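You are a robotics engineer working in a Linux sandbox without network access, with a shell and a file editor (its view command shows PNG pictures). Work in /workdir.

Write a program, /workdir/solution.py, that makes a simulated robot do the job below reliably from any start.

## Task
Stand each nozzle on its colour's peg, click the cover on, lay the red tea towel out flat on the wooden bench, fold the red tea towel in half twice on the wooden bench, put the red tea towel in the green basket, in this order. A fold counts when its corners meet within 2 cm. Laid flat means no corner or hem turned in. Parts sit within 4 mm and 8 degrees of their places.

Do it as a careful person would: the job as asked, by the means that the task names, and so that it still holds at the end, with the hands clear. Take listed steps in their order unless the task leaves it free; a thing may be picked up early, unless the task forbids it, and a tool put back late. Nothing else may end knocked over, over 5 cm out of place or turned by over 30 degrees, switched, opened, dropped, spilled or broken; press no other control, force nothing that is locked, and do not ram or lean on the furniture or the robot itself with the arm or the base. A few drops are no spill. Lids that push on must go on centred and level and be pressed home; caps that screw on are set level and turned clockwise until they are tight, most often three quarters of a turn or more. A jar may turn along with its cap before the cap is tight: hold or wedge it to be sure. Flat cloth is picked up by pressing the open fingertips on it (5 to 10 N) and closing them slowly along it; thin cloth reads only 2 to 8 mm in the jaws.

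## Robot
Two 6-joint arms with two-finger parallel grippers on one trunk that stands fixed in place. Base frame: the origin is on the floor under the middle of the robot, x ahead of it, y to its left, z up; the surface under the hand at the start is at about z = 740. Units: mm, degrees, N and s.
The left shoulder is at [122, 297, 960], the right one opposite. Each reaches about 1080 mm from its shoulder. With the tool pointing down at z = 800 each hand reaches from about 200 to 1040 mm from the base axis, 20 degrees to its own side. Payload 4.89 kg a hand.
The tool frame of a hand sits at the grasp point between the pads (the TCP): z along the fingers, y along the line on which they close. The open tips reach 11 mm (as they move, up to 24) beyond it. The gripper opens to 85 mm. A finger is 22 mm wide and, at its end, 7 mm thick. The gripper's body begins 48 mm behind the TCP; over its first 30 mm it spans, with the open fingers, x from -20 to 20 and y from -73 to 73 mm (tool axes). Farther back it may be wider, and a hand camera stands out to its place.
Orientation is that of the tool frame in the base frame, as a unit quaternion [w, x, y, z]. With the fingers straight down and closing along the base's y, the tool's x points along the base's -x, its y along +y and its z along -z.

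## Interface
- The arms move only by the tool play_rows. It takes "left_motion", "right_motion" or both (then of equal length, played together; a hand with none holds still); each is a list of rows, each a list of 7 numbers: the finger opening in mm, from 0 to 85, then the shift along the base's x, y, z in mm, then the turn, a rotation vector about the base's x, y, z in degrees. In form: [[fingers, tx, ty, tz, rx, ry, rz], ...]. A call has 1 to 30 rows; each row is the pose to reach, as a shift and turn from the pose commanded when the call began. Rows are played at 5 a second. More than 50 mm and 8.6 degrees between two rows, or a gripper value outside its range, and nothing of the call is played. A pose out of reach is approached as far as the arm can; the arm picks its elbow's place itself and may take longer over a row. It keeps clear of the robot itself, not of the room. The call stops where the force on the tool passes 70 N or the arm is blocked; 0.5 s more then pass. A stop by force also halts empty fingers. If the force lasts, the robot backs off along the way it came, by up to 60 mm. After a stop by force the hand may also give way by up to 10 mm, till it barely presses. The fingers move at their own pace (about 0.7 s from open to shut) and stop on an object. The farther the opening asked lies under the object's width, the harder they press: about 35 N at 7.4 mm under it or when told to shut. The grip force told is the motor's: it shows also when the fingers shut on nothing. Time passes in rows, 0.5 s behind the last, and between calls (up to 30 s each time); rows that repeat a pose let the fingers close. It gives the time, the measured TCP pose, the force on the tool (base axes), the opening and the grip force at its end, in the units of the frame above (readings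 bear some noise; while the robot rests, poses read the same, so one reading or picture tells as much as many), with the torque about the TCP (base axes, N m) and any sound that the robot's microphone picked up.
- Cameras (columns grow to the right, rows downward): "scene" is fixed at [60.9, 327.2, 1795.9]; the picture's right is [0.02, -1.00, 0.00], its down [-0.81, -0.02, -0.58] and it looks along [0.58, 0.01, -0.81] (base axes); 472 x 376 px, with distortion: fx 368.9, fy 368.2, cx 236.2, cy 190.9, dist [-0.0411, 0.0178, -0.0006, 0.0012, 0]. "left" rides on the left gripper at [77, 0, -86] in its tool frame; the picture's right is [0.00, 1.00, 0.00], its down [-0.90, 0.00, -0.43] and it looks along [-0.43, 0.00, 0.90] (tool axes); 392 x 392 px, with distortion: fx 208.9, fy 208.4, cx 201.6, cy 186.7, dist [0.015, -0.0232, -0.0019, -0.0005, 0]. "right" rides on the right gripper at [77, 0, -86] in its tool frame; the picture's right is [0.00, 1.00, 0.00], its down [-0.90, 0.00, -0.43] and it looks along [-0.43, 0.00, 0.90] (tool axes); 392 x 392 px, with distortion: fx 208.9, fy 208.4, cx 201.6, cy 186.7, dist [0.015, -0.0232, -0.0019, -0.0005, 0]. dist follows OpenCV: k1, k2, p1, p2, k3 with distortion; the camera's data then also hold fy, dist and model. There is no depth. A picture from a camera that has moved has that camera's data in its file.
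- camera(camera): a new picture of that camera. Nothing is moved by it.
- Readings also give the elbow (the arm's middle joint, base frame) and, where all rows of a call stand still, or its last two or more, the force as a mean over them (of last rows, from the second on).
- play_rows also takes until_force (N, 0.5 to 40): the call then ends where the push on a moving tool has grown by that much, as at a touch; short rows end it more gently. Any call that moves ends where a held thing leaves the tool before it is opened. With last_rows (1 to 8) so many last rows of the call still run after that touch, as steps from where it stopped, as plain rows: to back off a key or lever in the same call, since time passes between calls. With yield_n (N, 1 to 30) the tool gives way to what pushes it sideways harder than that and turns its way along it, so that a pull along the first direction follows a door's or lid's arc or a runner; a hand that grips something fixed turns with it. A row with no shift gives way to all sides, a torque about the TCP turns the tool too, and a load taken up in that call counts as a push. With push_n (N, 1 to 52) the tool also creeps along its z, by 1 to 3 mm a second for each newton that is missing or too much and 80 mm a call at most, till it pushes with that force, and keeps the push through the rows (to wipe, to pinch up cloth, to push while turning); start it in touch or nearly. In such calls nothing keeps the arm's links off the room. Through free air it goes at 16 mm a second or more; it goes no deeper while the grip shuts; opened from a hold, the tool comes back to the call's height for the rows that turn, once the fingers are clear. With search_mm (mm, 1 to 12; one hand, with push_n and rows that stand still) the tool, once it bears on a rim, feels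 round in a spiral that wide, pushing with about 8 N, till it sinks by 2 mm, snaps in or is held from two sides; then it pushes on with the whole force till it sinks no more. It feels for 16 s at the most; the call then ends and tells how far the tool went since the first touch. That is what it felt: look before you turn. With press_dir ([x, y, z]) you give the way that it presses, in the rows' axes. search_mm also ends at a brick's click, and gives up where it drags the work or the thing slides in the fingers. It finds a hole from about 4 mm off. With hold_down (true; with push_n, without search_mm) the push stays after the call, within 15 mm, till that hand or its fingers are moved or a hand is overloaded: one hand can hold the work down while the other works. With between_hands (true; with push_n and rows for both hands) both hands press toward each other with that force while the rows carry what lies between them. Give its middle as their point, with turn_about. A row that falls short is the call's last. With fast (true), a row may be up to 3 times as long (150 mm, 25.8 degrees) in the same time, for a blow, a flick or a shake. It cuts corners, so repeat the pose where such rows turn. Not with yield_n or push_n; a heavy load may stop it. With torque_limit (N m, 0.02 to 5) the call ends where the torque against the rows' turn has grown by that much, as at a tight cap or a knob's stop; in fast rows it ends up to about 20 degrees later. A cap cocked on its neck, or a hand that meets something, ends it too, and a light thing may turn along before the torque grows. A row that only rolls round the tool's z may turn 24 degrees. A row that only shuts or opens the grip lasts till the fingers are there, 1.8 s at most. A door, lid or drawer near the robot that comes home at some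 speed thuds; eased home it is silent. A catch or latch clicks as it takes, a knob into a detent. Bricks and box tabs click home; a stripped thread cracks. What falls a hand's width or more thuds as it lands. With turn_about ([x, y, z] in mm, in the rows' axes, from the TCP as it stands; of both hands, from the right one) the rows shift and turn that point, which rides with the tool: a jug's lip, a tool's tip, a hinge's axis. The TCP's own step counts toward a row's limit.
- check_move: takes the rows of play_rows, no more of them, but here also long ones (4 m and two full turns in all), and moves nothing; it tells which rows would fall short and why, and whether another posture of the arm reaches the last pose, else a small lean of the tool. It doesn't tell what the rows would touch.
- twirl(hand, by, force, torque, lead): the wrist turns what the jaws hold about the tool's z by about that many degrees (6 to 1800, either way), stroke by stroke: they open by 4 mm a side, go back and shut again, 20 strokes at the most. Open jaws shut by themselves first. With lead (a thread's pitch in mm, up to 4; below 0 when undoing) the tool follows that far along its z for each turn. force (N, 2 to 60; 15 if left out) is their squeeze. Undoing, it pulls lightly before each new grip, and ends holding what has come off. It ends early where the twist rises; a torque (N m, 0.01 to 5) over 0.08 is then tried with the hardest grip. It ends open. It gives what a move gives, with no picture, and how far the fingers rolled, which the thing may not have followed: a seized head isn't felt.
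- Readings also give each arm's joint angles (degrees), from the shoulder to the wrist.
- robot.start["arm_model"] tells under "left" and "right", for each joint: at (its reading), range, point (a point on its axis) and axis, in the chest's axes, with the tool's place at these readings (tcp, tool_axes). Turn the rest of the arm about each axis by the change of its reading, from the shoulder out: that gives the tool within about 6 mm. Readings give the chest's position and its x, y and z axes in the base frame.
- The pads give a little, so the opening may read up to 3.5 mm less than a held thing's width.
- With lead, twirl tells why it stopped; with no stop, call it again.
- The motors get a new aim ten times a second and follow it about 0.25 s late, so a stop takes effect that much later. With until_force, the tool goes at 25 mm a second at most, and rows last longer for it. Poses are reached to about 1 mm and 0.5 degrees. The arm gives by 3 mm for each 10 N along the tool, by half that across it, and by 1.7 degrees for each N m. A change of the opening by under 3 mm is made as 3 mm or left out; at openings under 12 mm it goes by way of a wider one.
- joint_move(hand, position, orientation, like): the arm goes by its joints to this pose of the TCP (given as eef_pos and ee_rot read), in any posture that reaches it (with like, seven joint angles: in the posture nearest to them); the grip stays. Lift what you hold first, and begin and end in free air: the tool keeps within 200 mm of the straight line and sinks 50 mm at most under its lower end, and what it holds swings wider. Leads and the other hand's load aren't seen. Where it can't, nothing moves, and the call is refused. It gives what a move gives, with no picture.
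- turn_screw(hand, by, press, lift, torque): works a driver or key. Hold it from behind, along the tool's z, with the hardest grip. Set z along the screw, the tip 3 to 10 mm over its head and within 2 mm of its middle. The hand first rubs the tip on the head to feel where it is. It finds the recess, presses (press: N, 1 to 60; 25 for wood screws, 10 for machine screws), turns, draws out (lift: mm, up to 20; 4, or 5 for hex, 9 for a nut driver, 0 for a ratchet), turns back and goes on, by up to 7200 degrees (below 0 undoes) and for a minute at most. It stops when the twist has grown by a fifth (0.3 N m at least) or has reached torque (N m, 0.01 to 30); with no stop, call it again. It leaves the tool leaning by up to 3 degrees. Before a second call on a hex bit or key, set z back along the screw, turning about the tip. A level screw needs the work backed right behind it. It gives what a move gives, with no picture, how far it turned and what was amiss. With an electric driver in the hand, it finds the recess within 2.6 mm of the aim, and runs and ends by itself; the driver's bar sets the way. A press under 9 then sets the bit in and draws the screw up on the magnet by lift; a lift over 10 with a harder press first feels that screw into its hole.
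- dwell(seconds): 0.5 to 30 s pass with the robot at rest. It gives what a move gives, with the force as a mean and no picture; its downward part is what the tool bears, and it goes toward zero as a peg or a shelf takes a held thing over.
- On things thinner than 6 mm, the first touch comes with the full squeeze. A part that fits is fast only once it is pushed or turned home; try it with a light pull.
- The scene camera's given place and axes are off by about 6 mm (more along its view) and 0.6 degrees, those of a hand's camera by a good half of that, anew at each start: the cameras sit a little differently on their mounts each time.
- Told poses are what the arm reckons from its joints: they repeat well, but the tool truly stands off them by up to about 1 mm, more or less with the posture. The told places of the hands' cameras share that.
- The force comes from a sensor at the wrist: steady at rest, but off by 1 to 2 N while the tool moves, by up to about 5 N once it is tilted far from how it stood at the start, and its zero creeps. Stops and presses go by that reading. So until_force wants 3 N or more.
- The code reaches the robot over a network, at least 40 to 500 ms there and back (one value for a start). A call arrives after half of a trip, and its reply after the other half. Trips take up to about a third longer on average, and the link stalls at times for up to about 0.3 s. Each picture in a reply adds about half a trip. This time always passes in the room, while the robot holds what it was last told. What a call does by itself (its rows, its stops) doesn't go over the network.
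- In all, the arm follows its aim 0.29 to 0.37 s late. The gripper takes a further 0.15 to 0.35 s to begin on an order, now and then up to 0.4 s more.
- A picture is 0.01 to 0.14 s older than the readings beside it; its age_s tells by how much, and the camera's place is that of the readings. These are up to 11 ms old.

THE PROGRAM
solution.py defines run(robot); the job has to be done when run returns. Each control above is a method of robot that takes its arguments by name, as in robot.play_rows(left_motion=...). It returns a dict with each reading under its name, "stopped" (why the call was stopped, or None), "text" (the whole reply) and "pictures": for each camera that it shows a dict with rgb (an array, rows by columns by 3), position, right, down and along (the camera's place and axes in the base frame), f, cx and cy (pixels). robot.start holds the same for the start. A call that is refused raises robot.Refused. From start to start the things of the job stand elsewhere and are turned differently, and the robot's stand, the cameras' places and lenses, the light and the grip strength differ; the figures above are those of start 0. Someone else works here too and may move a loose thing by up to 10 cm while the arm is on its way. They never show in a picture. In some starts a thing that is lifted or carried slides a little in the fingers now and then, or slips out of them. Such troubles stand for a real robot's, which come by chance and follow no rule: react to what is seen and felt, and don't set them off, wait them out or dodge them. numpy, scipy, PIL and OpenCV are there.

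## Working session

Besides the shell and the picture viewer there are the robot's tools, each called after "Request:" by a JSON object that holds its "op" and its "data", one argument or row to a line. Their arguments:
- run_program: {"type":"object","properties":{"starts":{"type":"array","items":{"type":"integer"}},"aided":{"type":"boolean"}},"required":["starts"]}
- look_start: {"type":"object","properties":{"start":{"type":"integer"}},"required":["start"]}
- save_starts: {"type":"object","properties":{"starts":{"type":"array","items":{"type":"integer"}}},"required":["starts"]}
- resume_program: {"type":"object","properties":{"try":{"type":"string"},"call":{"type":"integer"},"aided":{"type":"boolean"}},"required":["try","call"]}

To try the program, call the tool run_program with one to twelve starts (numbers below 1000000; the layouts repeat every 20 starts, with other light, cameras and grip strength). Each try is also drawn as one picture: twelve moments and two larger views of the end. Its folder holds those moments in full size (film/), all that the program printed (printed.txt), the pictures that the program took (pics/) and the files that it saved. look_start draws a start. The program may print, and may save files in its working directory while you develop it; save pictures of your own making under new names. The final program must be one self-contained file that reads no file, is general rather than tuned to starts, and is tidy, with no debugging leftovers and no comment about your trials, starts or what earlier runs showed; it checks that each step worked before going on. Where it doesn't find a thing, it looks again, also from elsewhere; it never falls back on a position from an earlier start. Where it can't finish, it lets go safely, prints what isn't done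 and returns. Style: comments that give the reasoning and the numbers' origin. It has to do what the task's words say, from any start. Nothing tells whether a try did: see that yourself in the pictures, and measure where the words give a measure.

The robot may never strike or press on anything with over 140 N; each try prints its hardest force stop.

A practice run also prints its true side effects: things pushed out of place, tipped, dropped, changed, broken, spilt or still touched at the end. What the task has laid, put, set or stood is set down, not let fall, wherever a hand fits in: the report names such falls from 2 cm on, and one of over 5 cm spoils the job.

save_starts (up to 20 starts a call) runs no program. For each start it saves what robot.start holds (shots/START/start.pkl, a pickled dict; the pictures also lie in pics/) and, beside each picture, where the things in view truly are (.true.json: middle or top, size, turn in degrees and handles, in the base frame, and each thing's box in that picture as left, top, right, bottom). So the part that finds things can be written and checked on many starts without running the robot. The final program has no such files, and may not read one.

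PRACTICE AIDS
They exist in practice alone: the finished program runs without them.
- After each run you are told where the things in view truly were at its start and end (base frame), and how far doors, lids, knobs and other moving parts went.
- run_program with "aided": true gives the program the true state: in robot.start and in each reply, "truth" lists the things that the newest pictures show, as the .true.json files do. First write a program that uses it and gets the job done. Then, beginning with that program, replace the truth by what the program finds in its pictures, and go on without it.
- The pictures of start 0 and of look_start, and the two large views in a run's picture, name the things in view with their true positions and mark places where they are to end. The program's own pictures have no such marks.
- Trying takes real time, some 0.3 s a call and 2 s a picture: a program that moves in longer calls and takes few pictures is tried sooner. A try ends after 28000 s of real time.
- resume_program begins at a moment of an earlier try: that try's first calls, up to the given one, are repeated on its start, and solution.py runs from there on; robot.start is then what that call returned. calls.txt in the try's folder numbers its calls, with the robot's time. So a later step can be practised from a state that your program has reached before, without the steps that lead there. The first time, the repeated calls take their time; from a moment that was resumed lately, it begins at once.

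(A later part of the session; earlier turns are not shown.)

```bash
cd /workdir && cat src/p2_see.py && cat dev/dr2.py dev/tab3.py dev/q.py dev/rs.py dev/g16.py dev/t3.py dev/t4.py | head -250
```

```text
# ------------------------------------------------------------------------------------ seeing bench and towel

# Sizes measured in pictures: the flat towel, and the rim of the basket with its height.
WIDTH, LENGTH = 292.0, 431.0
BASKET_SIZE, BASKET_HEIGHT = np.array([241.0, 308.0]), 38.0
CLOTH = BENCH + 2.0
OVERVIEW = BENCH + 365.0       # from here the camera sees 130 mm behind it, 400 mm to each side and far ahead

# The corners of a rectangle in the zone's axes: front near, front far, rear far, rear near.
CORNERS = np.array([(-1.0, -1.0), (1.0, -1.0), (1.0, 1.0), (-1.0, 1.0)])


def disc(radius):
    return cv2.getStructuringElement(cv2.MORPH_ELLIPSE, (2 * radius + 1, 2 * radius + 1))


def opened(mask, radius):
    return cv2.morphologyEx(mask.astype(np.uint8), cv2.MORPH_OPEN, disc(radius)) > 0


def closed(mask, radius):
    return cv2.morphologyEx(mask.astype(np.uint8), cv2.MORPH_CLOSE, disc(radius)) > 0


def grown(mask, radius):
    return cv2.dilate(mask.astype(np.uint8), disc(radius)) > 0


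def largest_patch(mask):
    labels, count = ndimage.label(mask)
    return ndimage.binary_fill_holes(labels == 1 + np.argmax(np.bincount(labels.ravel())[1:])) if count else mask


class Zone:
    """Axes on the bench.  The first runs along the front edge, away from the robot; the second leads inward."""

    FIRST, SHAPE = np.array([-330, -120]), (940, 720)      # the part that plans show, at 1 mm a pixel
    LOOKOUT = np.array([-90.0, 215.0])                     # where the camera stands to see all of the flat towel

    def __init__(self, origin, inward, tray=-300.0):
        self.origin, self.inward, self.along = np.asarray(origin, float), inward, inward + 90
        self.tray = tray                                   # how far along the edge the tray reaches
        self.axes = direction(np.array([self.along, self.inward]))
        self.grid = self.to_base(self.FIRST + np.moveaxis(np.indices(self.SHAPE), 0, -1))

    @classmethod
    def seen_from(cls, xy, yaw):
        """Stand-in axes for a camera at xy with this heading, while the bench's edge is not known."""
        return cls(xy - cls.LOOKOUT @ direction(np.array([yaw, yaw - 90])), yaw - 90)

    def to_base(self, local):
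        return self.origin + np.asarray(local, float) @ self.axes

    def to_local(self, xy):
        return (np.asarray(xy, float)[..., :2] - self.origin) @ self.axes.T

    def points(self, mask):
        return np.argwhere(mask) + self.FIRST.astype(float)

    def pick(self, image, local, order=1):
        """Values of a plan's image at points of the zone."""
        where = np.moveaxis(np.atleast_2d(local) - self.FIRST, -1, 0)
        return ndimage.map_coordinates(image, where, order=order).reshape(np.shape(local)[:-1])


class Plan:
    """A view redrawn from above and sorted by colour ratios, which shade does not change.

    Against the wood, log(red / green) is 0.7 higher on the towel's checks and 0.5 lower on the basket, and
    log(green / blue) is some 0.2 lower all over the towel and on the floor.  Cloth is sought up to `depth` from the edge.
    """

    def __init__(self, view, zone, z=CLOTH, depth=np.inf):
        self.view, self.zone = view, zone
        self.rgb = view.sample(view.rgb, at(zone.grid, z))
        self.seen = ~grown(~self.rgb.any(axis=2), 4)
        self.light = np.log(cv2.GaussianBlur(self.rgb.astype(np.float32), (0, 0), 1.3) + 6)
        red, yellow = self.light[..., 0] - self.light[..., 1], self.light[..., 1] - self.light[..., 2]
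        red -= np.median(red[self.seen])
        yellow -= np.percentile(yellow[self.seen & (np.abs(red) < 0.15)], 75)
        # Bench and floor, without what is coloured and without the black fingers.
        green = self.light[..., 1]
        self.plain = self.seen & ~grown((np.abs(red) > 0.25) | (green < np.median(green[self.seen]) - 0.7), 8)
        self.green = opened(self.seen & (red < -0.3), 3)
        # The pink stripes count only next to the checks, and a blurred edge only up to half its height.
        pink = (red - yellow) * (zone.to_local(zone.grid)[..., 1] < depth)
        checks = largest_patch(closed(opened(self.seen & (pink > 0.5) & (red > 0.2), 1), 11))
        stripes = (red > 0.07) & (pink > 0.26) & (pink > 0.5 * cv2.dilate(pink, disc(3))) & grown(checks, 18)
        self.cloth = largest_patch(closed(checks | opened(stripes, 1), 9))


def box_round(points):
    """Centre, lengthwise direction (leading inward), length and width of the least rectangle round points."""
    centre, (first, second), angle = cv2.minAreaRect(np.asarray(points, np.float32))
    lengthwise = direction(angle if first > second else angle + 90)
    return np.array(centre), lengthwise * (1 if lengthwise[1] > 0 else -1), max(first, second), min(first, second)


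class Towel:
    """The towel's outline in the zone's axes."""

    def __init__(self, plan, least=0.08):
        self.plan, self.zone = plan, plan.zone
        self.share = plan.cloth.sum() / (WIDTH * LENGTH)
        if self.share < least:
            raise Failed("the towel was not found")
        self.depth = cv2.distanceTransform(plan.cloth.astype(np.uint8), cv2.DIST_L2, 5)
        self.outline = self.zone.points(plan.cloth & (self.depth < 1.5))
        self.centre, self.lengthwise, self.length, self.width = box_round(self.outline)
        self.crosswise = -left_of(self.lengthwise)
        self.corners = np.array([self.corner(signs) for signs in CORNERS])

    def inside(self, local):
        """How far points lie inside the outline."""
        return self.zone.pick(self.depth, local, order=0)

    def side(self, sign, start, stop):
        """A line through the near (-1) or far (1) side of the outline between two distances from the edge.

        Returns the point at which it meets the edge, and its direction, leading inward.
        """
        rows = [row for row in np.arange(int(start), stop, 3) if (self.outline[:, 1] == row).any()]
        if len(rows) < 8:
            raise Failed("the towel does not lie as expected")
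        slope, offset = np.polyfit(rows, [sign * (sign * self.outline[self.outline[:, 1] == row, 0]).max() for row in rows], 1)
        return np.array([offset, 0.0]), unit([slope, 1])

    def corner(self, signs):
        """The outermost point toward a corner of the box, without the mask's rounding and the picture's blur."""
        ways = signs[:, None] * np.array([self.crosswise, self.lengthwise])
        reach = self.outline @ ways.T
        near = distance(reach, reach[np.argmax(reach.sum(axis=1))]) < 12
        return (reach[near].max(axis=0) - [0.5, 2]) @ ways


def front_edge(plans, around, case, robot):
    """A point on the bench's edge near `around` and the heading into the bench, both in the base frame.

    Of the lines that part the case from the robot, it is the strongest one that two plans show in the same place.
    Joints and shadows on the floor lie lower, so they shift from one plan to the other.
    """
    zone = plans[0].zone
    near = plans[0].plain & plans[1].plain & (distance(zone.grid, around) < 330)
    near[1::2] = near[:, 1::2] = False
    first, second = [np.stack(np.gradient(cv2.GaussianBlur(plan.light, (0, 0), 2), axis=(0, 1)), axis=-1)[near] @ zone.axes
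                     for plan in plans]
    cells, offsets, best = zone.grid[near] - around, np.arange(-330.0, 331, 2), (0.0, 0.0, 0.0)
    for inward in range(360):
        way = direction(inward)
        parts = ((robot - around) @ way < offsets - 80) & (offsets < (case - around) @ way - 80)
        if parts.any():
            # The edge changes the log of the light by 0.02 to 0.05 a millimetre, the grain by a tenth of that.
            shared = np.minimum((first @ way * (second @ way)).sum(axis=1) / 0.03 ** 2, 1)
            rows = np.round((cells @ way + 330) / 2).astype(int)
            score = parts * np.bincount(rows, shared, 331) / (np.bincount(rows, minlength=331) + 40)
            best = max(best, (score.max(), offsets[np.argmax(score)], inward))
    score, offset, inward = best
    trace("edge", score, offset, inward)
    if score < 0.15:
        raise Failed("the bench's edge was not found")
    return refine_edge(plans[0], around + offset * direction(inward), inward)


def refine_edge(plan, point, inward):
    """Fit a rough edge to the steepest change of colour, station by station."""
    stations, steps = np.arange(-200.0, 201, 5), np.arange(-14.0, 14.1, 0.5)
    for _ in range(2):
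        across, along = direction(inward), direction(inward + 90)
        places = plan.zone.to_local(point + steps[None, :, None] * across + stations[:, None, None] * along)
        change = np.linalg.norm([ndimage.gaussian_filter(plan.zone.pick(channel, places), (1, 3), order=(0, 1))
                                 for channel in np.moveaxis(plan.light, -1, 0)], axis=0)
        free = plan.zone.pick(plan.plain.astype(float), places).min(axis=1) > 0.5
        good = free & (change.max(axis=1) > 0.005)
        if good.sum() < 20:
            raise Failed("the bench's edge was not found")
        found = steps[change.argmax(axis=1)][good]
        shift, slope = least_squares(lambda line: line[0] + line[1] * stations[good] - found, [0, 0], loss="cauchy").x
        point, inward = point + shift * across, inward - np.degrees(np.arctan(slope))
    return point, inward


def tray_side(plan, case):
    """How far along the edge the tray reaches.  The wood's grain runs that way, so only the rim draws a line."""
    places = np.stack(np.meshgrid(np.arange(case[0], case[0] + 190), case[1] + np.arange(-200.0, 40, 2)), axis=-1)
    slope = np.abs(ndimage.gaussian_filter1d(plan.zone.pick(plan.light[..., 1], places), 1.5, axis=1, order=1))
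    free = plan.zone.pick((plan.seen & ~grown(plan.cloth | ~plan.seen, 12)).astype(float), places) > 0.5
    lines = np.flatnonzero(((slope > 0.025) & free).sum(axis=0) > 0.6 * len(places))
    return case[0] + max(lines[-1] if len(lines) else 0, CASE_RADIUS + 10)


class Basket:
    """The basket's rim in the zone's axes, from a view that looks at it along the front edge."""

    def __init__(self, view, zone):
        self.view = view
        # The towel may hide its middle, so all large green patches on this side of the tray count.
        labels, _ = ndimage.label(Plan(view, zone, BENCH + BASKET_HEIGHT).green)
        green = zone.points((labels > 0) & (np.bincount(labels.ravel()) > 1500)[labels])
        green = green[green[:, 0] > zone.tray + 50]
        if len(green) < 0.2 * BASKET_SIZE.prod():
            raise Failed("the basket was not found")
        centre, self.lengthwise, length, width = box_round(green)
        self.crosswise = -left_of(self.lengthwise)
        if not (-10 < width - BASKET_SIZE[0] < 30 and abs(length - BASKET_SIZE[1]) < 15):
            raise Failed("the basket was not found")
        # The outside of the near wall widens the green patch, so the far side is the one to go by.
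        self.centre = centre + self.crosswise * (width - BASKET_SIZE[0]) / 2
        # Its corners are rounded to 25 mm.
        self.near = self.centre[0] - 25 - (BASKET_SIZE / 2 - 25) @ np.abs([self.crosswise[0], self.lengthwise[0]])

    def holds(self, points):
        return (np.abs((points - self.centre) @ np.array([self.crosswise, self.lengthwise]).T) < BASKET_SIZE / 2).all()
import sys,glob,re,ast,numpy as np
def corners(l): return np.array(ast.literal_eval(re.search(r'\[\[.*?\]\]',l).group(0)),float)
def vecs(l): return [np.array(m.split(),float) for m in re.findall(r'\[([^\]]*)\]',l)[1:]]
R=[]
for r in sys.argv[1:]:
  for d in sorted(glob.glob(f'runs/{r}_start*'),key=lambda d:int(d.split('start')[-1])):
    T=[];k=0
    for l in open(d+'/trace.txt'):
        if 'turn_corn' in l and '[[' in l.split('seen')[0]: T.append(np.c_[corners(l),ast.literal_eval(re.search(r'\]\] (\[.*?\])',l).group(1))])
        if 'REL far' in l: far=corners(l)[3]
        if '] hover' in l: hov=vecs(l)[0]
        if '] chase' in l: R.append((T[-1][2,0]-T[-3][2,0],d[5:].replace('_start','/')+'.%d'%k,T[-3:],far,hov)); k+=1
f=lambda v:'('+','.join('%4.0f'%x for x in v)+')'
X=[]
for t,n,T,far,hov in sorted(R,key=lambda x:x[0]):
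    A=T[0]; rot=(A[0,0]+A[1,0]-A[2,0]-A[3,0])/2
    print(n.ljust(9),'c2',f(A[2]),'c3',f(A[3,1:]),'rot %3.0f'%rot,'far',f(far[:2]),'drag',f((T[1]-A)[2,:2]),f((T[2]-T[1])[2,:2]),'hand',f((T[1][3]-A[2])[:2]),f((T[2][3]-T[1][3])[:2]),'c1',f((T[1]-A)[1,:2]),'c0',f((T[1]-A)[0,:2]))
    X.append([(T[1]-A)[2,0],A[2,1],A[2,2],A[3,1],rot,far[0],far[1],*(T[1][3]-A[2])[:2],A[2,0]])
X=np.array(X); print(dict(zip('c2b c2z c3b rot fara farb handa handb c2a'.split(),np.corrcoef(X.T)[0,1:].round(2))))
import sys,glob,re,ast,numpy as np
np.set_printoptions(precision=0,suppress=True,sign=' ')
def corners(l): return np.array(ast.literal_eval(re.search(r'\[\[.*?\]\]',l).group(0)),float)
def vecs(l): return [np.array(m.split(),float) for m in re.findall(r'\[([^\]]*)\]',l)[1:]]
f=lambda v:'('+','.join('%.0f'%x for x in v)+')'
for r in sys.argv[1:]:
  for d in sorted(glob.glob(f'runs/{r}_start*'),key=lambda d:int(d.split('start')[-1])):
    L=open(d+'/trace.txt').read().split('\n'); out=[]; seen=False
    for i,l in enumerate(L):
        if 'REL far' in l: c=corners(l); out.append('far'+f(c[3,:2])); seen=True
        elif ' turned ' in l: mir,est=vecs(l)[:2]; out.append('mir'+f(mir[1:]))
        elif 'SPREAD held' in l: c=corners(l); out.append('c2'+f(c[2,1:])+' err'+f(est-c[2,:2])+' d'+f(c[3]-c[2]))
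        elif 'TOWEL' in l and 'doubled_h' in l and '[[' in l.split('seen')[0]: c=corners(l); z=ast.literal_eval(re.search(r'\]\] (\[.*?\])',l).group(1)); out.append('>'+f([*(c[3]-c[2]),z[3]-z[2]]))
        elif ' cone ' in l: out.append('h%.0f'%vecs(l)[2][1])
        elif '] apart' in l: v=vecs(l); out.append('M%.0f'%(v[1][1]-v[0][1]))
        elif 'REL held' in l and seen: c=corners(l); out.append('grip'+f([c[2,1]])+f(c[3]-c[2])+L[i-1].split()[3]); 
        elif 'REL drawn' in l: c=corners(l); out.append('e'+f((c[1]-c[0])[:2])); seen=False
        elif 'free end' in l: out.append('w%.0f'%float(l.split()[-2]))
        elif '] pack' in l: out.append('p'+f(map(float,l.split()[-2:])))
        elif 'SPREAD folded' in l or 'SPREAD END' in l: out.append('/'.join(l.split()[3:5]))
    print(d[5:].replace('_start','/').ljust(6),*out)
"usage: q.py test 'python list of dicts' : build solution.py and set the queue of variants for the next resumes"
import sys,json,glob,os
n=max(int(os.path.basename(d)[:3]) for d in glob.glob('/workdir/runs/*'))+1
json.dump(dict(first=n,v=eval(sys.argv[2])),open('/workdir/tmp/queue.json','w'))
os.system('cd /workdir; cat src/p*.py dev/hook.py dev/rs.py dev/%s.py > solution.py; python3 -m py_compile solution.py'%sys.argv[1]); print('first',n)
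import glob, json
def resumed(robot, run=None):
    run = run or json.load(open('/workdir/tmp/queue.json'))['v'][0]['run']
    "a Bench rebuilt from the last plan of an earlier try, and the next variant of the queue"
    arm = Arm(robot, 'left'); fs = sorted(glob.glob('/workdir/runs/%s_start%d/v*.pkl' % (run, start_no())))
    d = [d for d in (pickle.load(open(f, 'rb')) for f in fs) if 'zone' in d][-1]
    arm.mount = d['mount']; bench = Bench.__new__(Bench); bench.arm = arm; bench.zone = Zone(*d['zone'])
    bench.case = np.array([bench.zone.tray - 85, 277.])
    n = int(os.getcwd().split('/')[-1][:3]); q = json.load(open('/workdir/tmp/queue.json'))
    v = q['v'][(n - q['first']) % len(q['v'])]; trace('VARIANT', v)
    return bench, v
@guarded
def run(robot):
    bench, v = resumed(robot, '104'); arm = bench.arm; z = bench.zone
    def state(tag):
        bench.basket(); spread_now(z, tag); return z.to_local(np.array(_T['red tea towel']['own_corners']))
    c = state('before'); mid = z.to_local(_T['red tea towel']['centre'])
    for inside, force in v['pats']:
        spot = c.mean(axis=0) + inside * unit(mid - c.mean(axis=0))
        yaw, lean = bench.upright([spot], np.array([0., 1.])); axes = downward(yaw, lean)
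        arm.travel(*bench.touching(spot, 40, axes), CLEAR + 20, 0)
        arm.move(bench.touching(spot, 0, axes), step=4, until_force=4)
        bench.press([(0, arm.commanded, axes)] * 10, force); rel(bench, 'pressed %s' % force); trace(arm.force, arm.position)
        arm.go((arm.commanded + 45 * UP, None), step=10)
        c = state('pat %s %s' % (inside, force))
@guarded
def run(robot):
    arm = Arm(robot, "left")
    park(Arm(robot, "right"))
    case = find_case(arm); calibrate(arm, case); case = find_case(arm, case.centre)
    bench = Bench(arm, case)
    pushed = bench.make_room()
    towel = lay_flat(bench)
    P.update(peek=1)
    towel = fold_twice(bench, towel)
    spread_now(bench.zone, 'folded'); trace('pack', towel.length, towel.width)
@guarded
def run(robot):
    arm = Arm(robot, "left"); park(Arm(robot, "right"))
    b = Bench.__new__(Bench); b.arm = arm
    for o in [(606,604),(676,533),(641,498),(712,639),(641,710),(606,745),(676,674)]:
        b.zone = Zone(o, -45.)
        arm.travel(at(b.zone.to_base([-13, 215]), OVERVIEW), downward(45), OVERVIEW)
        row = []
        for a in range(-150, 101, 25):
            row.append(next((k for k in range(48, -12, -4) if arm.can_go(*b.way_to_front(a), *[b.tips((a - 15, bb), 0, LEVEL, 0, k) for bb in (-60, 10)])), -99))
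        trace(o, row)
```

```bash
cd /workdir && cat src/p1_case.py
```

```text
# ------------------------------------------------------------------------------------------- nozzles and cover

# Sizes of the parts, measured in close pictures.  Profiles are (height, radius) from the foot up.
TRAY = BENCH + 4.0
CASE_FLOOR = TRAY + 16.0
CASE_RADIUS = 65.0
RING = 38.8                                             # the six pegs stand on a ring of this radius
PEG = [(0, 16.0), (0.1, 10.0), (26, 3.0)]               # on its coloured disc
NOZZLE = [(0, 15.5), (8, 15.5), (10, 14.0), (44, 6.0)]
COVER_HEIGHT = 81.0                                     # with the knob
KNOB_RADIUS, KNOB_HEIGHT = 12.0, 16.0

# Hue range and least saturation of each paint; wood and the steel tray stay under a saturation of 0.45.
PAINTS = {"red": (-20, 9, 0.42), "orange": (10, 32, 0.55), "yellow": (37, 70, 0.45),
          "green": (78, 175, 0.23), "blue": (200, 242, 0.35), "purple": (250, 330, 0.28)}


def paint_blobs(view, colour):
    """Masks of the separate patches of one paint."""
    low, high, saturation = PAINTS[colour]
    hsv = view.hsv()
    mask = ((hsv[..., 0] - low) % 360 < high - low) & (hsv[..., 1] > saturation) & (hsv[..., 2] > 0.1)
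    labels, count = ndimage.label(ndimage.binary_opening(mask))
    sizes = np.bincount(labels.ravel())
    blobs = []
    for label in range(1, count + 1):
        if 30 < sizes[label] < 9000:
            # The parts are nearly convex, and the hull takes in a nozzle's dark mouth.
            hull = cv2.convexHull(cv2.findNonZero((labels == label).astype(np.uint8)))
            blob = cv2.fillConvexPoly(np.zeros(mask.shape, np.uint8), hull, 1) > 0
            if sizes[label] > 0.6 * blob.sum():
                blobs.append(blob)
    return blobs


def middle_of(mask):
    moments = cv2.moments(mask.astype(np.float32))
    return np.array([moments["m10"], moments["m01"]]) / max(moments["m00"], 1e-9)


def silhouette(view, foot, profile, axis=UP):
    """How a turned solid with its foot at this point looks in the view."""
    across = unit(np.cross(axis, [0.6, 0.8, 0.001]))
    ring = direction(np.arange(0, 360, 12)) @ np.array([across, np.cross(axis, across)])
    rims = [view.pixels(foot + height * np.asarray(axis) + radius * ring) for height, radius in profile]
    fine = np.zeros([3 * size for size in view.rgb.shape[:2]], np.uint8)
    for pair in zip(rims, rims[1:]):
        hull = cv2.convexHull(np.round((np.vstack(pair) * 3 + 1) * 16).astype(np.int32))
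        cv2.fillConvexPoly(fine, hull, 255, shift=4)
    return cv2.resize(fine, view.rgb.shape[1::-1], interpolation=cv2.INTER_AREA).astype(np.float32) / 255


def overlap(model, mask):
    return float(np.minimum(model, mask).sum() / max(np.maximum(model, mask).sum(), 1))


def fit_upright(view, blob, z, profile):
    """Where an upright solid on the plane z stands if the blob is its picture, and how well the shapes agree."""
    seen = view.on_plane(middle_of(blob), z + 10)
    xy = seen.copy()
    for _ in range(3):
        model = silhouette(view, at(xy, z), profile)
        if model.sum() < 10:
            return xy, 0.0
        xy = xy + seen - view.on_plane(middle_of(model), z + 10)
    return xy, overlap(silhouette(view, at(xy, z), profile), blob)


def disc_centre(view, xy):
    """Centre a guess on the rim of a peg's disc, where the colour changes fastest toward the white floor."""
    rgb = view.rgb.astype(np.float32) + 4
    tint = rgb / rgb.sum(axis=2, keepdims=True)
    spokes, radii = direction(np.arange(0, 360, 10)), np.arange(12.0, 20.1, 0.5)
    for _ in range(4):
        samples = view.sample(tint, at(xy + radii[None, :, None] * spokes[:, None], CASE_FLOOR))
        change = (np.diff(samples, axis=1) ** 2).sum(axis=2) + 1e-12
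        rim = change @ (radii[1:] - 0.25) / change.sum(axis=1)
        xy = xy + 2 * (rim - rim.mean()) @ spokes / len(spokes)
    return xy


class Case:
    """The case as one view shows it: its `centre` and each colour's `peg`."""

    def __init__(self, view, blobs):
        self.view = view
        self.seen = {colour: fit_upright(view, blob, CASE_FLOOR, PEG)[0] for colour, blob in blobs.items()}
        self.from_above = distance(view.position[:2], np.mean(list(self.seen.values()), axis=0)) < 25
        if self.from_above:
            self.seen = {colour: disc_centre(view, xy) for colour, xy in self.seen.items()}
        self.centre = np.mean(list(self.seen.values()), axis=0)
        # The pegs make a regular hexagon, which averages out the error of each.
        angles = {colour: heading(xy - self.centre) for colour, xy in self.seen.items()}
        phase = heading(direction(6 * np.array(list(angles.values()))).sum(axis=0)) / 6
        self.peg = {colour: self.centre + RING * direction(angle - wrap(angle - phase, 60))
                    for colour, angle in angles.items()}
        self.error = max(distance(self.peg[colour], self.seen[colour]) for colour in self.peg)

    def mouth(self, colour):
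        """Brightness at the place of a seated nozzle's tip, over that of the paint round it."""
        value = self.view.hsv()[..., 2]
        tip = np.array([circle(self.peg[colour], CASE_FLOOR + NOZZLE[-1][0], radius) for radius in (0.5, 1.5, 2.5)])
        paint = circle(self.peg[colour], CASE_FLOOR + 10, 12.5)[None]
        return float(np.percentile(self.view.sample(value, tip), 20) / np.median(self.view.sample(value, paint)))

    def empty(self):
        """Colours with no nozzle seated: a nozzle shows its dark mouth, where a bare peg is as bright as its disc."""
        return [colour for colour in PAINTS if self.mouth(colour) > 0.65]

    def stands_in(self, view):
        """Whether a later view shows the filled case unmoved.  A held cover may veil half of the nozzles."""
        misses = [min((distance(fit_upright(view, blob, CASE_FLOOR, NOZZLE)[0], peg) for blob in paint_blobs(view, colour)),
                      default=np.inf) for colour, peg in self.peg.items()]
        trace("through cover", np.array(misses))
        return sorted(misses)[2] < 4


def case_in(view):
    """Six patches of different paints on a ring of the right size, or None."""
    blobs = {colour: sorted(paint_blobs(view, colour), key=np.sum, reverse=True) for colour in PAINTS}
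    if not all(blobs.values()):
        return None
    spots = {colour: np.array([view.on_plane(middle_of(blob), CASE_FLOOR + 8) for blob in found])
             for colour, found in blobs.items()}
    best = None
    for four in itertools.product(*(spots[colour] for colour in ("yellow", "green", "blue", "purple"))):
        rough = np.mean(four, axis=0)
        if distance(four, rough).max() > 1.5 * RING:
            continue
        # Of each paint take the largest patch there; the pale rim of the orange disc can pass for red.
        chosen = {colour: blobs[colour][np.argmax(distance(spots[colour], rough) < 1.7 * RING)] for colour in PAINTS}
        case = Case(view, chosen)
        # The leaflet's drawing of the case stands high over the bench, so its ring comes out too wide.
        if case.error < (best.error if best else 6):
            best = case
    return best


SURVEY = BENCH + 340.0     # the fingers pass over the leaflet, the tallest thing on the bench (265 mm)
CLEAR = BENCH + 120.0      # the fingers pass over the cover on its case (90 mm)


def search_places(arm):
    """Places all over the arm's reach; a picture from the survey height covers some 600 mm."""
    return [arm.axis + reach * direction(angle)
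            for reach, angle in [(450, -22), (450, 15), (650, -15), (480, -45), (650, 15), (450, 50)]]


def measure_case(arm, near, yaw=None, z=CLEAR + 25):
    """The case from straight above, if it is about there."""
    yaw = arm.outward(near) if yaw is None else yaw
    for _ in range(3):
        # The picture ends 16 degrees behind the vertical, so stand back a little to keep every tip in it.
        case = case_in(arm.look_down_on(near - 6 * direction(yaw), z, yaw))
        if case is None or case.from_above:
            return case
        near = case.centre
    return None


def find_case(arm, near=None, yaw=None):
    """Measure the case where it last was, or else search for it from high up."""
    case = None if near is None else measure_case(arm, near, yaw)
    for place in search_places(arm):
        if case:
            break
        rough = case_in(arm.look_down_on(place, SURVEY, height=SURVEY))
        case = rough and measure_case(arm, rough.centre)
    if case is None:
        raise Failed("the nozzle case was not found")
    return case


def calibrate(arm, case):
    """Find how the camera sits on its mount (some 3 mm off its told place) from four views of the pegs.

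    Turning the hand round the case tells the camera's shift, a second height its tilt, and the ring's size its distance.
    """
    middle = arm.outward(case.centre)
    cases = [case] + [measure_case(arm, case.centre, middle + turn, z)
                      for z, turn in [(CLEAR + 10, 95), (CLEAR + 130, 30), (CLEAR + 10, -75)]]
    cases = [other for other in cases if other and distance(other.centre, case.centre) < 15]
    pixels = [other.view.pixels(at([other.seen[colour] for colour in PAINTS], CASE_FLOOR)) for other in cases]
    angles = np.array([heading(case.peg[colour] - case.centre) for colour in PAINTS])

    def misfit(values):
        mount, pegs = values[:6], at(values[6:8] + RING * direction(angles + values[8]), CASE_FLOOR)
        # Pixels are good to 0.4, and the mount to 3 mm and 0.4 degrees.
        errors = [(View(other.view.picture, mount).pixels(pegs) - seen).ravel() / 0.4
                  for other, seen in zip(cases, pixels)]
        return np.concatenate(errors + [mount / [3, 3, 3, 0.4, 0.4, 0.4]])

    fit = least_squares(misfit, [*arm.mount, *case.centre, 0], loss="soft_l1")
    arm.mount = fit.x[:6]
    trace("calibration", arm.mount, len(cases), np.sqrt(np.mean(fit.fun ** 2)) * 0.4)


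def loose_nozzles(view, colour, case, least):
    """Places outside the case where the view may show the nozzle of this colour standing."""
    blobs, places = paint_blobs(view, colour), []
    for blob in blobs:
        xy, agreement = fit_upright(view, blob, TRAY, NOZZLE)
        if agreement > least and CASE_RADIUS + 8 < distance(xy, case.centre) < 450:
            # A red check of the towel has others round it; a nozzle stands alone.
            around = silhouette(view, at(xy, TRAY + 10), [(0, 42), (1, 42)]) > 0.5
            if sum((other & around).any() for other in blobs) == 1:
                places.append(xy)
    return places


def agreed(sightings):
    """A place that two views give alike.  What is drawn on the leaflet stands higher and shifts between views."""
    for first, second in itertools.combinations(sightings, 2):
        for p, q in itertools.product(first, second):
            if distance(p, q) < 5:
                return (p + q) / 2
    return None


def find_cover(views, middle, half):
    """The clear cover shows by its edges only: search a square for the centre round which its circles fit all views.

    Returns it with its score: 1.2 to 1.7 for the cover, and up to 0.9 for anything else.
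    """
    rims = [(TRAY, CASE_RADIUS, 1.0), (TRAY + COVER_HEIGHT, KNOB_RADIUS, 0.6),
            (TRAY + COVER_HEIGHT - KNOB_HEIGHT, KNOB_RADIUS, 0.4)]
    steps = np.arange(-half, half + 1.0)
    grid = middle + np.stack(np.meshgrid(steps, steps), axis=-1)
    score = np.zeros(grid.shape[:2], np.float32)
    for view in views:
        grey = np.log(cv2.cvtColor(view.rgb, cv2.COLOR_RGB2GRAY).astype(np.float32) + 8)
        for z, radius, weight in rims:
            plan = cv2.GaussianBlur(view.sample(grey, at(grid, z)), (0, 0), 1.5)
            dx, dy = cv2.Sobel(plan, -1, 1, 0) / 8, cv2.Sobel(plan, -1, 0, 1) / 8
            # Edge directions with doubled angles, so that light-to-dark and dark-to-light count alike; faint
            # edges count nearly as much as strong ones.
            strength = dx * dx + dy * dy + 0.006 ** 2
            span = np.arange(-radius - 4, radius + 5)
            x, y = np.meshgrid(span, span)
            band = np.exp(-0.5 * (np.hypot(x, y) - radius) ** 2)
            band *= weight / band.sum() / np.maximum(x * x + y * y, 1)
            score += cv2.filter2D((dx * dx - dy * dy) / strength, -1, band * (x * x - y * y))
            score += cv2.filter2D(2 * dx * dy / strength, -1, band * 2 * x * y)
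        # No vivid colour shows through the cover, which tells it from the bare case and its round nozzles.
        vivid = view.sample(view.hsv()[..., 1], at(grid, TRAY + COVER_HEIGHT - KNOB_HEIGHT)) > 0.55
        score -= 4 * cv2.blur(vivid.astype(np.float32), (71, 71))
    peak = np.unravel_index(np.argmax(score), score.shape)
    return grid[peak], float(score[peak] / len(views))


def grasp_yaw(arm, xy, obstacles):
    """The heading that keeps the open fingers and their links farthest from (centre, radius) obstacles."""
    def room(yaw):
        hand = xy + np.outer([-55, -30, 30, 55], direction(yaw + 90))
        return min([distance(hand, centre).min() - radius for centre, radius in obstacles] + [45])
    middle = arm.outward(xy)
    return max(middle + np.arange(-90, 90, 5), key=lambda yaw: room(yaw) - 0.02 * abs(yaw - middle))


def survey_tray(arm, case, colours):
    """Places of the loose nozzles and of the cover.  Views are added round the case until all are seen twice."""
    back = unit(arm.axis - case.centre)
    views, covers, sightings = [], [], {colour: [] for colour in colours}
    # The camera looks ahead, so it stands on the robot's side of what it is to see.
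    for nearer, side in [(190, 60), (190, -60), (90, 0), (270, 0), (140, 150), (140, -170), (0, -70), (0, 70)]:
        place = case.centre + nearer * back + side * left_of(back)
        place = arm.axis + unit(place - arm.axis) * max(distance(place, arm.axis), 300)
        views.append(arm.look_down_on(place, SURVEY - 30, gap=85, height=SURVEY - 30))
        for colour in colours:
            sightings[colour].append(loose_nozzles(views[-1], colour, case, 0.52))
        places = {colour: agreed(sightings[colour]) for colour in colours}
        places = {colour: xy for colour, xy in places.items() if xy is not None}
        covers.append(find_cover(views[-2:], case.centre, 380))
        cover, score = max(covers, key=lambda found: found[1])
        trace("survey", list(places), cover, score)
        if len(views) > 1 and len(places) == len(colours) and score > 1:
            break
    return places, cover


def pick_nozzle(arm, colour, xy, yaw, case):
    """Take the nozzle by its foot, the only part of it that is not a cone.  Returns whether it is held."""
    gap = 42.0
    for turn in (0, 90, 45):
        axes = downward(arm.easy_yaw(xy, yaw + turn))
        arm.travel(at(xy, TRAY + 100), axes, CLEAR, gap)
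        # It may have been moved while the arm was on its way.
        seen = [place for place in loose_nozzles(arm.look(), colour, case, 0.56) if distance(place, xy) < 10]
        if not seen:
            return False
        trace(colour, "nozzle", seen[0], distance(seen[0], xy))
        xy = seen[0]
        # The foot is only 8 mm high, so feel for the surface.  An early touch is the tray's rim or a neighbour.
        touch = at(xy, TRAY + tip_reach(gap))
        arm.move((touch + 55 * UP, axes), (touch + 11 * UP, axes), step=20)
        arm.move((touch - 8 * UP, axes), step=3, rest=0, until_force=4)
        trace("touch", arm.position - touch)
        if arm.position[2] < touch[2] + 2:
            arm.move((at(xy, arm.position[2] + 2.5), axes), rest=0)
            if 26 < arm.grip(20) < 33:
                return True
            arm.grip(gap)
    return False


def place_nozzle(arm, colour, case):
    """Lower the held nozzle over its peg.  Returns the case as last seen."""
    def yaw():
        # The nozzles leave 8 mm between neighbours, so one finger goes inside the ring and one outside.
        return arm.easy_yaw(case.centre, heading(case.peg[colour] - case.centre) + 90)

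    case = find_case(arm, case.centre, yaw())
    trace("case", case.centre, case.error, np.array([case.mouth(c) * 10 for c in PAINTS]), arm.gap, true_off(case.centre, 'nozzle case'))
    if arm.gap < 26:
        return case
    axes = downward(yaw())
    seat = at(case.peg[colour], CASE_FLOOR + 1 + tip_reach(31))
    arm.travel(seat + 45 * UP, axes, CLEAR - 20)
    arm.move((seat + 14 * UP, axes), step=15)
    arm.move((seat - 4 * UP, axes), step=3, rest=0, until_force=4)
    trace("set", arm.position - seat, arm.gap)
    arm.grip(41)
    arm.move((arm.position + 55 * UP, None), step=20, rest=0)
    return case


def fill_case(arm, case):
    """Stand the missing nozzles on their pegs.  Returns the filled case and where the cover was seen."""
    for _ in range(5):
        places, cover = survey_tray(arm, case, case.empty())
        for colour in list(places):
            xy = places.pop(colour)
            obstacles = [(other, 16) for other in places.values()] + [(cover, CASE_RADIUS), (case.centre, 45)]
            if pick_nozzle(arm, colour, xy, grasp_yaw(arm, xy, obstacles), case):
                case = place_nozzle(arm, colour, case)
        case = find_case(arm, case.centre)
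        trace("case", case.centre, case.error, np.array([case.mouth(c) * 10 for c in PAINTS]))
        if not case.empty():
            return case, cover
    raise Failed("no nozzle stands on these pegs: " + ", ".join(case.empty()))


def stand_nozzles(arm):
    case = find_case(arm)
    calibrate(arm, case)
    return fill_case(arm, find_case(arm, case.centre))


def locate_cover(arm, case, near):
    """The loose cover from straight above.  If it is not where it was seen, the tray is surveyed again."""
    for _ in range(6):
        cover, score = find_cover([arm.look_down_on(near, CLEAR + 40, gap=60, height=CLEAR + 40)], near, 160)
        trace("cover", cover, score)
        if score > 0.95 and distance(cover, near) < 6:
            return cover
        near = cover if score > 0.95 else survey_tray(arm, case, [])[1]
    raise Failed("the cover was not found")


def knob_at(xy, foot):
    """Where the TCP holds the knob of a cover whose rim stands at the height `foot`: the tips clear its top by 2 mm."""
    return at(xy, foot + COVER_HEIGHT - KNOB_HEIGHT + 2 + tip_reach(2 * KNOB_RADIUS))


def holds_knob(arm):
    return abs(arm.gap - 2 * KNOB_RADIUS) < 4


def take_knob(arm, xy):
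    """Grip the cover's knob.  Returns whether it is held."""
    yaw, knob = arm.outward(xy), knob_at(xy, TRAY)
    arm.travel(knob + 55 * UP, downward(yaw + 45), CLEAR + 40, gap=45)
    if arm.move((knob, None), step=4, until_force=4):
        # The fingertips have met the cover early, so it does not stand flat on the tray.
        arm.go((arm.position + 4 * UP, None), rest=0)
    else:
        # Each grip centres the cover along the line on which the fingers close, so two at right angles centre it fully.
        arm.grip(15)
        arm.grip(45)
        arm.go((knob, downward(yaw - 45)))
    arm.grip(0)
    trace("knob", arm.position - knob, arm.gap)
    return holds_knob(arm)


def press_home(arm):
    """Press the cover down; its catch takes about 30 N.  Returns whether that was heard to snap."""
    for push in (20, 36, 45):
        arm.play([(0, arm.commanded, arm.axes)] * 7, push_n=push)
        trace("push", push, arm.position, arm.force, arm.reply.get("heard"))
        if "snap" in str(arm.reply.get("heard")):
            return True
    return False


def set_cover_on(arm, case, height):
    """Set the held cover on the case.  Returns whether it has come down over the nozzles."""
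    seat = knob_at(case.centre, TRAY + 9.5)       # its rim rides on the case's catch
    if not (arm.go((at(case.centre, height), None), step=25) and arm.go((seat + 18 * UP, None), step=12)):
        return False
    arm.move((seat - 8 * UP, None), step=3, until_force=5)
    trace("cover touch", arm.position - seat, arm.gap)
    # A knob that has slid down in the fingers makes it touch a little early.
    return holds_knob(arm) and arm.position[2] < seat[2] + 12


def try_cover(arm, case, near, home):
    """With the knob in the fingers at `near`, click the cover on, or else stand it at `home`.  Returns whether it is on."""
    off = distance(near, case.centre)
    if off < 4 and press_home(arm):
        return True
    lifted = arm.commanded[2] + 75                # the rim clears the nozzles' tips, 60 mm over the tray
    if not arm.go((at(near, lifted), None), step=15):
        return False
    # A cover that has lain on the case sits askew in the fingers.
    if off > 2 * CASE_RADIUS - 8:
        unmoved = case.stands_in(arm.look_down_on(case.centre, lifted, height=lifted))
        if unmoved and holds_knob(arm) and set_cover_on(arm, case, lifted) and press_home(arm):
            return True
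    if holds_knob(arm):
        arm.travel(knob_at(home, TRAY + 25), arm.axes, lifted)
        arm.move((knob_at(home, TRAY - 8), None), step=3, until_force=4)
    return False


def click_cover(arm, case, near):
    """Carry the cover over the nozzles and click it on.  Returns the case as last seen.

    If it slips out it may land anywhere, even on the case, and is sought anew.
    """
    home = near = locate_cover(arm, case, near)
    for _ in range(6):
        clicked = take_knob(arm, near) and try_cover(arm, case, near, home)
        arm.grip(45)
        arm.go((at(arm.position[:2], CLEAR + 40), None), rest=0)
        if clicked:
            return case
        near = locate_cover(arm, case, home)
        if distance(near, case.centre) > 2 * CASE_RADIUS - 8:
            case = find_case(arm, case.centre)
            if case.empty():
                case, near = fill_case(arm, case)
            near = locate_cover(arm, case, near)
    raise Failed("the cover did not click on")


def park(arm):
    """Draw the idle hand up and back along its own arm, out of the other one's way."""
    goal = arm.axis + 400 * unit(arm.position[:2] - arm.axis)
    arm.travel(at(goal, SURVEY + 30), arm.axes, SURVEY + 30)
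```

```bash
cd /workdir && grep -h "slide" runs/106_start82/trace.txt | cut -c1-170 | head -40; echo; grep -h "slide" runs/106_start8[0134]/trace.txt | cut -c1-170 | head -50
```

```text
[210] slide [227.2 147.8] [278.7 147.8] 0.00 10.49 None [-3.4 -2.  10.6] [ -0.4  -0.8 -12.1]
[259] slide [ 47. 263.] [127. 392.] 0.00 13.68 None [-2.4  1.4  5.7] [ 0.1 -0.3 -7.5]
[272] slide [-35. 318.] [-127.  392.] 0.00 0.00 None [0.4 2.  3.6] [-0.3  0.5 -6.7]
[282] slide [  5.5 358. ] [  0. 404.] 0.82 0.00 None [-1.9  2.   5.1] [ 0.4 -0.1 -7.5]
[293] slide [ -0.1 392.1] [  0. 404.] 0.82 0.00 None [-0.7  1.4  3.4] [-0.2 -0.1 -7.2]
[303] slide [ 95.5 229.6] [107.  227.5] 1.60 0.00 None [-0.9  0.3  2.4] [ 0.1  0.1 -6.8]
[311] slide [ 95. 230.] [107.  227.5] 1.48 0.00 None [-0.3  0.5  0.7] [ 0.3 -0.4 -6.9]
[320] slide [ 96.  229.1] [107.  227.5] 1.47 0.00 None [ 0.4 -0.8  4.4] [-0.1 -0.6 -7.5]
[329] slide [-1.2 61.9] [ 0. 51.] 2.47 0.00 None [0.8 0.5 1.8] [ 0.1 -0.6 -6.7]
[340] slide [  4.9 400.6] [ 12.3 406.6] -1.76 0.00 None [-0.5 -0.2  0.9] [-0.3 -0.6 -6.8]
[350] slide [  4.7 400.1] [ 11.3 406.1] -1.56 0.00 None [-0.1  0.5  0.7] [-0.3 -1.2 -6.4]
[361] slide [  6.  402.1] [ 10.7 408.1] -1.12 0.00 None [-0.3  0.9  0.9] [-0.5  0.6 -6.3]
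[372] slide [  6.4 402.1] [ 11.2 408.1] -1.12 0.00 None [-0.3  0.7  1.5] [-0.5 -0.1 -7. ]
[383] slide [-0.9 60.3] [-0.9 29.2] 0.00 0.00 None [ 1.2 -0.4  4.5] [ 0.3 -0.3 -6.9]
[394] slide [-0.7 51.7] [-0.7 28.6] 0.00 0.00 None [ 0.4 -0.6  2.8] [-0.2 -0.3 -6.6]
[405] slide [-0.8 47.6] [-0.8 28.7] 0.00 0.00 None [0.3 0.2 1.1] [ 0.6  0.3 -6.3]
[445] slide [  7.2 390. ] [  0. 404.] 1.26 0.00 None [0.1 1.  1.6] [ 0.2 -0.3 -6.2]
[456] slide [  6.3 389.6] [  0. 404.] 1.06 0.00 None [-0.4  0.7  2. ] [-0.6 -0.1 -7.3]
[466] slide [  6.8 389.6] [  0. 404.] 1.09 0.00 None [0.  1.8 3.2] [-0.4 -0.3 -7.6]
[478] slide [  4.8 393.1] [ 11.4 399.1] -1.55 0.00 None [-1.1  0.6  1.6] [ 0.4 -0.1 -7.4]
[488] slide [  5.1 393.5] [ 10.8 399.6] -1.34 0.00 None [-3.   1.5  7.9] [-0.1  0.3 -7.7]
[499] slide [-0.3 56.2] [-0.3 30.1] 0.00 0.00 None [0.8 0.7 0.6] [-0.2  0.6 -6.8]
[510] slide [-0.6 50.1] [-0.6 30.2] 0.00 0.00 None [ 0.5 -0.1  0.9] [-0.3 -0.3 -6.4]
[521] slide [-0.8 50.3] [-0.8 30.1] 0.00 0.00 None [ 0.7 -0.3  1.7] [ 0.2  0.7 -5.8]
[532] slide [-0.6 49.8] [-0.6 29.7] 0.00 0.00 None [0.4 0.3 0.3] [-0.5 -0.1 -5.7]
[543] slide [-0.7 50.2] [-0.7 30.1] 0.00 0.00 None [0.2 0.  1.5] [-0.2 -0.3 -5.9]
[582] slide [  9.9 392.1] [  0.  416.4] 1.70 0.00 None [-0.5  2.1  3.6] [-0.2 -0.  -7.4]
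[594] slide [-1.3 59.7] [-1.3 28.7] 0.00 0.00 None [ 0.9 -0.6  3.1] [ 0.2  0.  -6.8]
[604] slide [-1.8 47.2] [-1.8 29.2] 0.00 0.00 None [ 0.5 -0.3  1.1] [-0.2 -0.1 -6.8]
[615] slide [-2.  47.2] [-2.  29.1] 0.00 0.00 None [0.6 0.4 1.5] [ 0.9 -0.5 -6.6]
[626] slide [-1.4 47.2] [-1.4 29.2] 0.00 0.00 None [-0.1  0.8  1.1] [-0.3 -0.3 -5.1]
[637] slide [-1.8 46.6] [-1.8 28.7] 0.00 0.00 None [-0.1  0.5  1.3] [ 0.3 -0.  -5.4]
[648] slide [-1.4 47.2] [-1.4 29.2] 0.00 0.00 None [-0.6  0.3  0.5] [ 0.2  0.1 -6.2]
[658] slide [-1.7 47.2] [-1.7 29.2] 0.00 0.00 None [0.6 0.5 0.9] [ 0.3 -0.1 -6. ]
[698] slide [  6.7 388.1] [  0. 404.] 1.27 0.00 None [0.1 1.1 1.4] [-0.4 -0.3 -6.5]
[709] slide [  6.8 388.6] [  0. 404.] 1.06 0.00 None [-0.5  1.   1.3] [-0.4  0.2 -6.9]
[720] slide [  6.8 388.6] [  0. 404.] 1.05 0.00 None [0.1 0.6 0.9] [-0.8  0.  -6.4]
[731] slide [  6.2 388.1] [  0. 404.] 1.26 0.00 None [-0.5  0.8  1.4] [-0.   0.5 -6.7]
[742] slide [  7.1 389.1] [  0. 404.] 1.26 0.00 None [-0.4  1.5  2.1] [ 0.5 -0.5 -7.4]
[753] slide [  6.2 389.1] [  0. 404.] 1.24 0.00 None [ 0.   0.3 -0.2] [-0.4 -0.2 -6.2]

[207] slide [299.3 165. ] [306.9 165. ] 0.00 6.26 None [-1.7 -2.9 10.7] [ 0.  -1.1 -9.5]
[255] slide [ 67. 252.] [127. 392.] 0.00 8.10 None [-2.4  0.4  7. ] [-0.2  0.1 -5. ]
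[266] slide [-31. 325.] [-127.  392.] 0.00 0.00 None [0.3 1.2 3.4] [ 0.6  0.5 -4.5]
[277] slide [  5.2 359.5] [  0. 404.] -0.19 0.00 None [-2.2  1.9  5.6] [ 0.3  0.1 -5. ]
[288] slide [ -0.4 400. ] [ 11.4 406. ] -2.81 0.00 None [-1.8 -0.1  5.8] [-0.7 -0.1 -5.3]
[300] slide [-1.1 63.7] [-1.1 28.7] 0.00 0.00 None [ 0.2 -1.6  4.7] [ 1.4 -1.  -5.3]
[310] slide [  7.2 372.6] [ 12.7 378.6] -1.35 0.00 None [-2.7  0.7  5.6] [-0.2 -0.3 -5.1]
[321] slide [-3.2 36.8] [-3.2 29.8] 0.00 0.00 None [ 0.4 -1.4  3.7] [ 0.7  0.1 -5.4]
[433] slide [-24.   96.8] [56.  96.8] 5.36 0.00 None [-2.9 -1.   5.5] [ 0.4 -0.6 -2.7]
[442] slide [30.2 46. ] [30.2 32.8] 0.21 0.00 None [ 0.6 -1.4  5.2] [ 1.4 -0.4 -2.6]
[241] slide [ 43. 258.] [127. 392.] 0.00 30.66 None [-2.4  0.4  4. ] [ 0.4 -0.4 -6.2]
[252] slide [-35. 329.] [-127.  392.] 0.00 0.00 None [0.3 2.5 6. ] [ 1.7  0.5 -5.9]
[262] slide [  7.5 365.5] [  0. 404.] -1.43 14.89 None [-1.6  2.   5.7] [-0.1  1.5 -6.8]
[274] slide [  1. 399.] [ 18.1 405. ] -4.04 19.53 None [-1.8 -1.6  6. ] [-0.1  0.6 -6.6]
[285] slide [ 15.2 404.6] [ 20.7 410.7] -1.31 20.82 None [-1.7  0.1  5.1] [-0.5 -0.1 -6.8]
[296] slide [ 2.6 67.7] [ 2.6 29.4] 0.00 0.00 None [ 1.7 -0.8  4.9] [ 0.9  0.2 -6.2]
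[307] slide [ 13.  375.6] [ 20.3 381.6] -1.74 12.51 None [-2.2 -0.2  5.7] [ 0.2  0.4 -6.6]
[317] slide [ 1.4 38.5] [ 1.4 29.4] 0.00 0.00 None [ 1.9 -0.9  4.6] [ 1.9  0.1 -6.4]
[414] slide [270.8 174.3] [245.8 174.3] 0.00 19.76 None [1.6 3.2 8.4] [  0.8   0.7 -10.8]
[427] slide [-28.2  94.6] [31.8 94.6] 5.23 0.00 None [-1.9 -1.4  6.7] [-0.5 -0.4 -4.2]
[438] slide [ 6.7 43.8] [ 6.7 32.8] 0.24 0.00 None [ 1.7 -1.2  4.8] [ 0.7 -0.4 -3.8]
[308] slide [106. 219.] [127. 392.] 0.00 9.61 None [-2.   1.1  4.6] [-0.2  1.1 -4.8]
[324] slide [ 19.1 299.4] [  0. 404.] -23.06 0.00 None [-1.6  2.1  5.8] [-0.1  1.1 -5.3]
[336] slide [-63.8 219. ] [-107.   227.5] -10.83 0.00 None [0.3 1.5 6.1] [ 1.7  1.  -5.3]
[348] slide [ 6.  73.3] [ 0. 51.] -6.62 0.00 None [ 1.4 -1.5  6.6] [ 1.3 -0.2 -5.5]
[361] slide [ -2.4 394.7] [ 20.8 400.6] -5.54 0.00 None [-2.8 -1.4  6.2] [ 0.2 -0.5 -5.4]
[375] slide [-0.7 58.5] [-0.7 29.5] 0.00 0.00 None [ 0.2 -1.7  4.9] [ 1.  -0.7 -5.4]
[388] slide [ 14.7 374.1] [ 22.6 380.2] -1.89 0.00 None [-3.  -0.6  5.6] [-0.1 -0.3 -5.3]
[401] slide [-4.  37.8] [-4.  29.6] 0.00 0.00 None [ 1.1 -1.5  4.4] [ 0.2 -0.8 -5.4]
[519] slide [321.  198.4] [296.  198.4] 0.00 20.22 None [1.5 2.7 9.9] [ 1.8  1.5 -9.4]
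[541] slide [-20.4  91.7] [59.6 91.7] 5.31 0.00 None [-2.9 -2.   6.6] [-0.2  0.2 -2.9]
[553] slide [35.6 39.1] [35.6 33.2] -0.30 0.00 None [ 0.5 -1.5  4.6] [ 0.7 -0.8 -3.1]
[260] slide [102. 208.] [127. 392.] 0.00 7.37 None [-1.1  1.3  5.7] [ 0.1  1.  -4.8]
[271] slide [-97. 321.] [-127.  392.] 0.00 0.00 None [-0.1  1.3  7.5] [ 0.3  1.3 -5.3]
[282] slide [ -2.4 367.9] [  0. 404.] -6.85 0.00 None [-0.6  1.3  5.1] [ 0.6  0.2 -5.9]
[292] slide [-80.7 228.5] [-107.   227.5] -1.14 0.00 None [1.8 0.7 4.9] [ 1.   1.  -5.7]
[357] slide [131. 244.] [127. 392.] 0.00 7.37 None [-0.3  0.9  5.9] [ 0.5  0.6 -5.6]
[369] slide [ 14.4 309.5] [  0. 404.] -20.73 0.00 None [0.  1.4 5. ] [ 0.8 -0.1 -5.6]
[379] slide [-80.4 224.7] [-107.   227.5] -5.77 0.00 None [2.  1.2 6.1] [ 0.1  0.6 -5.7]
[389] slide [-0.8 68. ] [ 0. 51.] -4.42 0.00 None [ 2.2 -2.3  6.1] [ 1.2 -1.4 -5.8]
[401] slide [ -4.9 395.1] [ 15.7 401.1] -4.92 0.00 None [-0.4 -0.9  5.2] [-0.7 -0.9 -5.7]
[412] slide [-0.  58.3] [-0.  29.3] 0.00 0.00 None [ 2.3 -1.8  4.8] [ 1.6 -0.6 -5.8]
[423] slide [  9.9 375.6] [ 17.1 381.6] -1.72 0.00 None [-1.6 -0.1  5.8] [ 0.4 -0.3 -5.7]
[434] slide [-3.9 38.5] [-3.9 30.5] 0.00 0.00 None [ 2.5 -1.5  5.1] [ 0.7 -0.9 -5.8]
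[536] slide [-26.5  91.8] [73.5 91.8] 5.63 0.00 None [-0.5 -1.5  4.5] [ 0.6 -0.3 -2.9]
[546] slide [52.1 44.4] [52.1 34.1] -1.46 0.00 None [ 2.3 -1.3  4.4] [ 1.2 -0.1 -3.3]
[557] slide [52.1 37.3] [52.1 33. ] -0.02 0.00 None [ 2.8 -1.3  5.8] [ 0.6 -1.1 -3.8]
```

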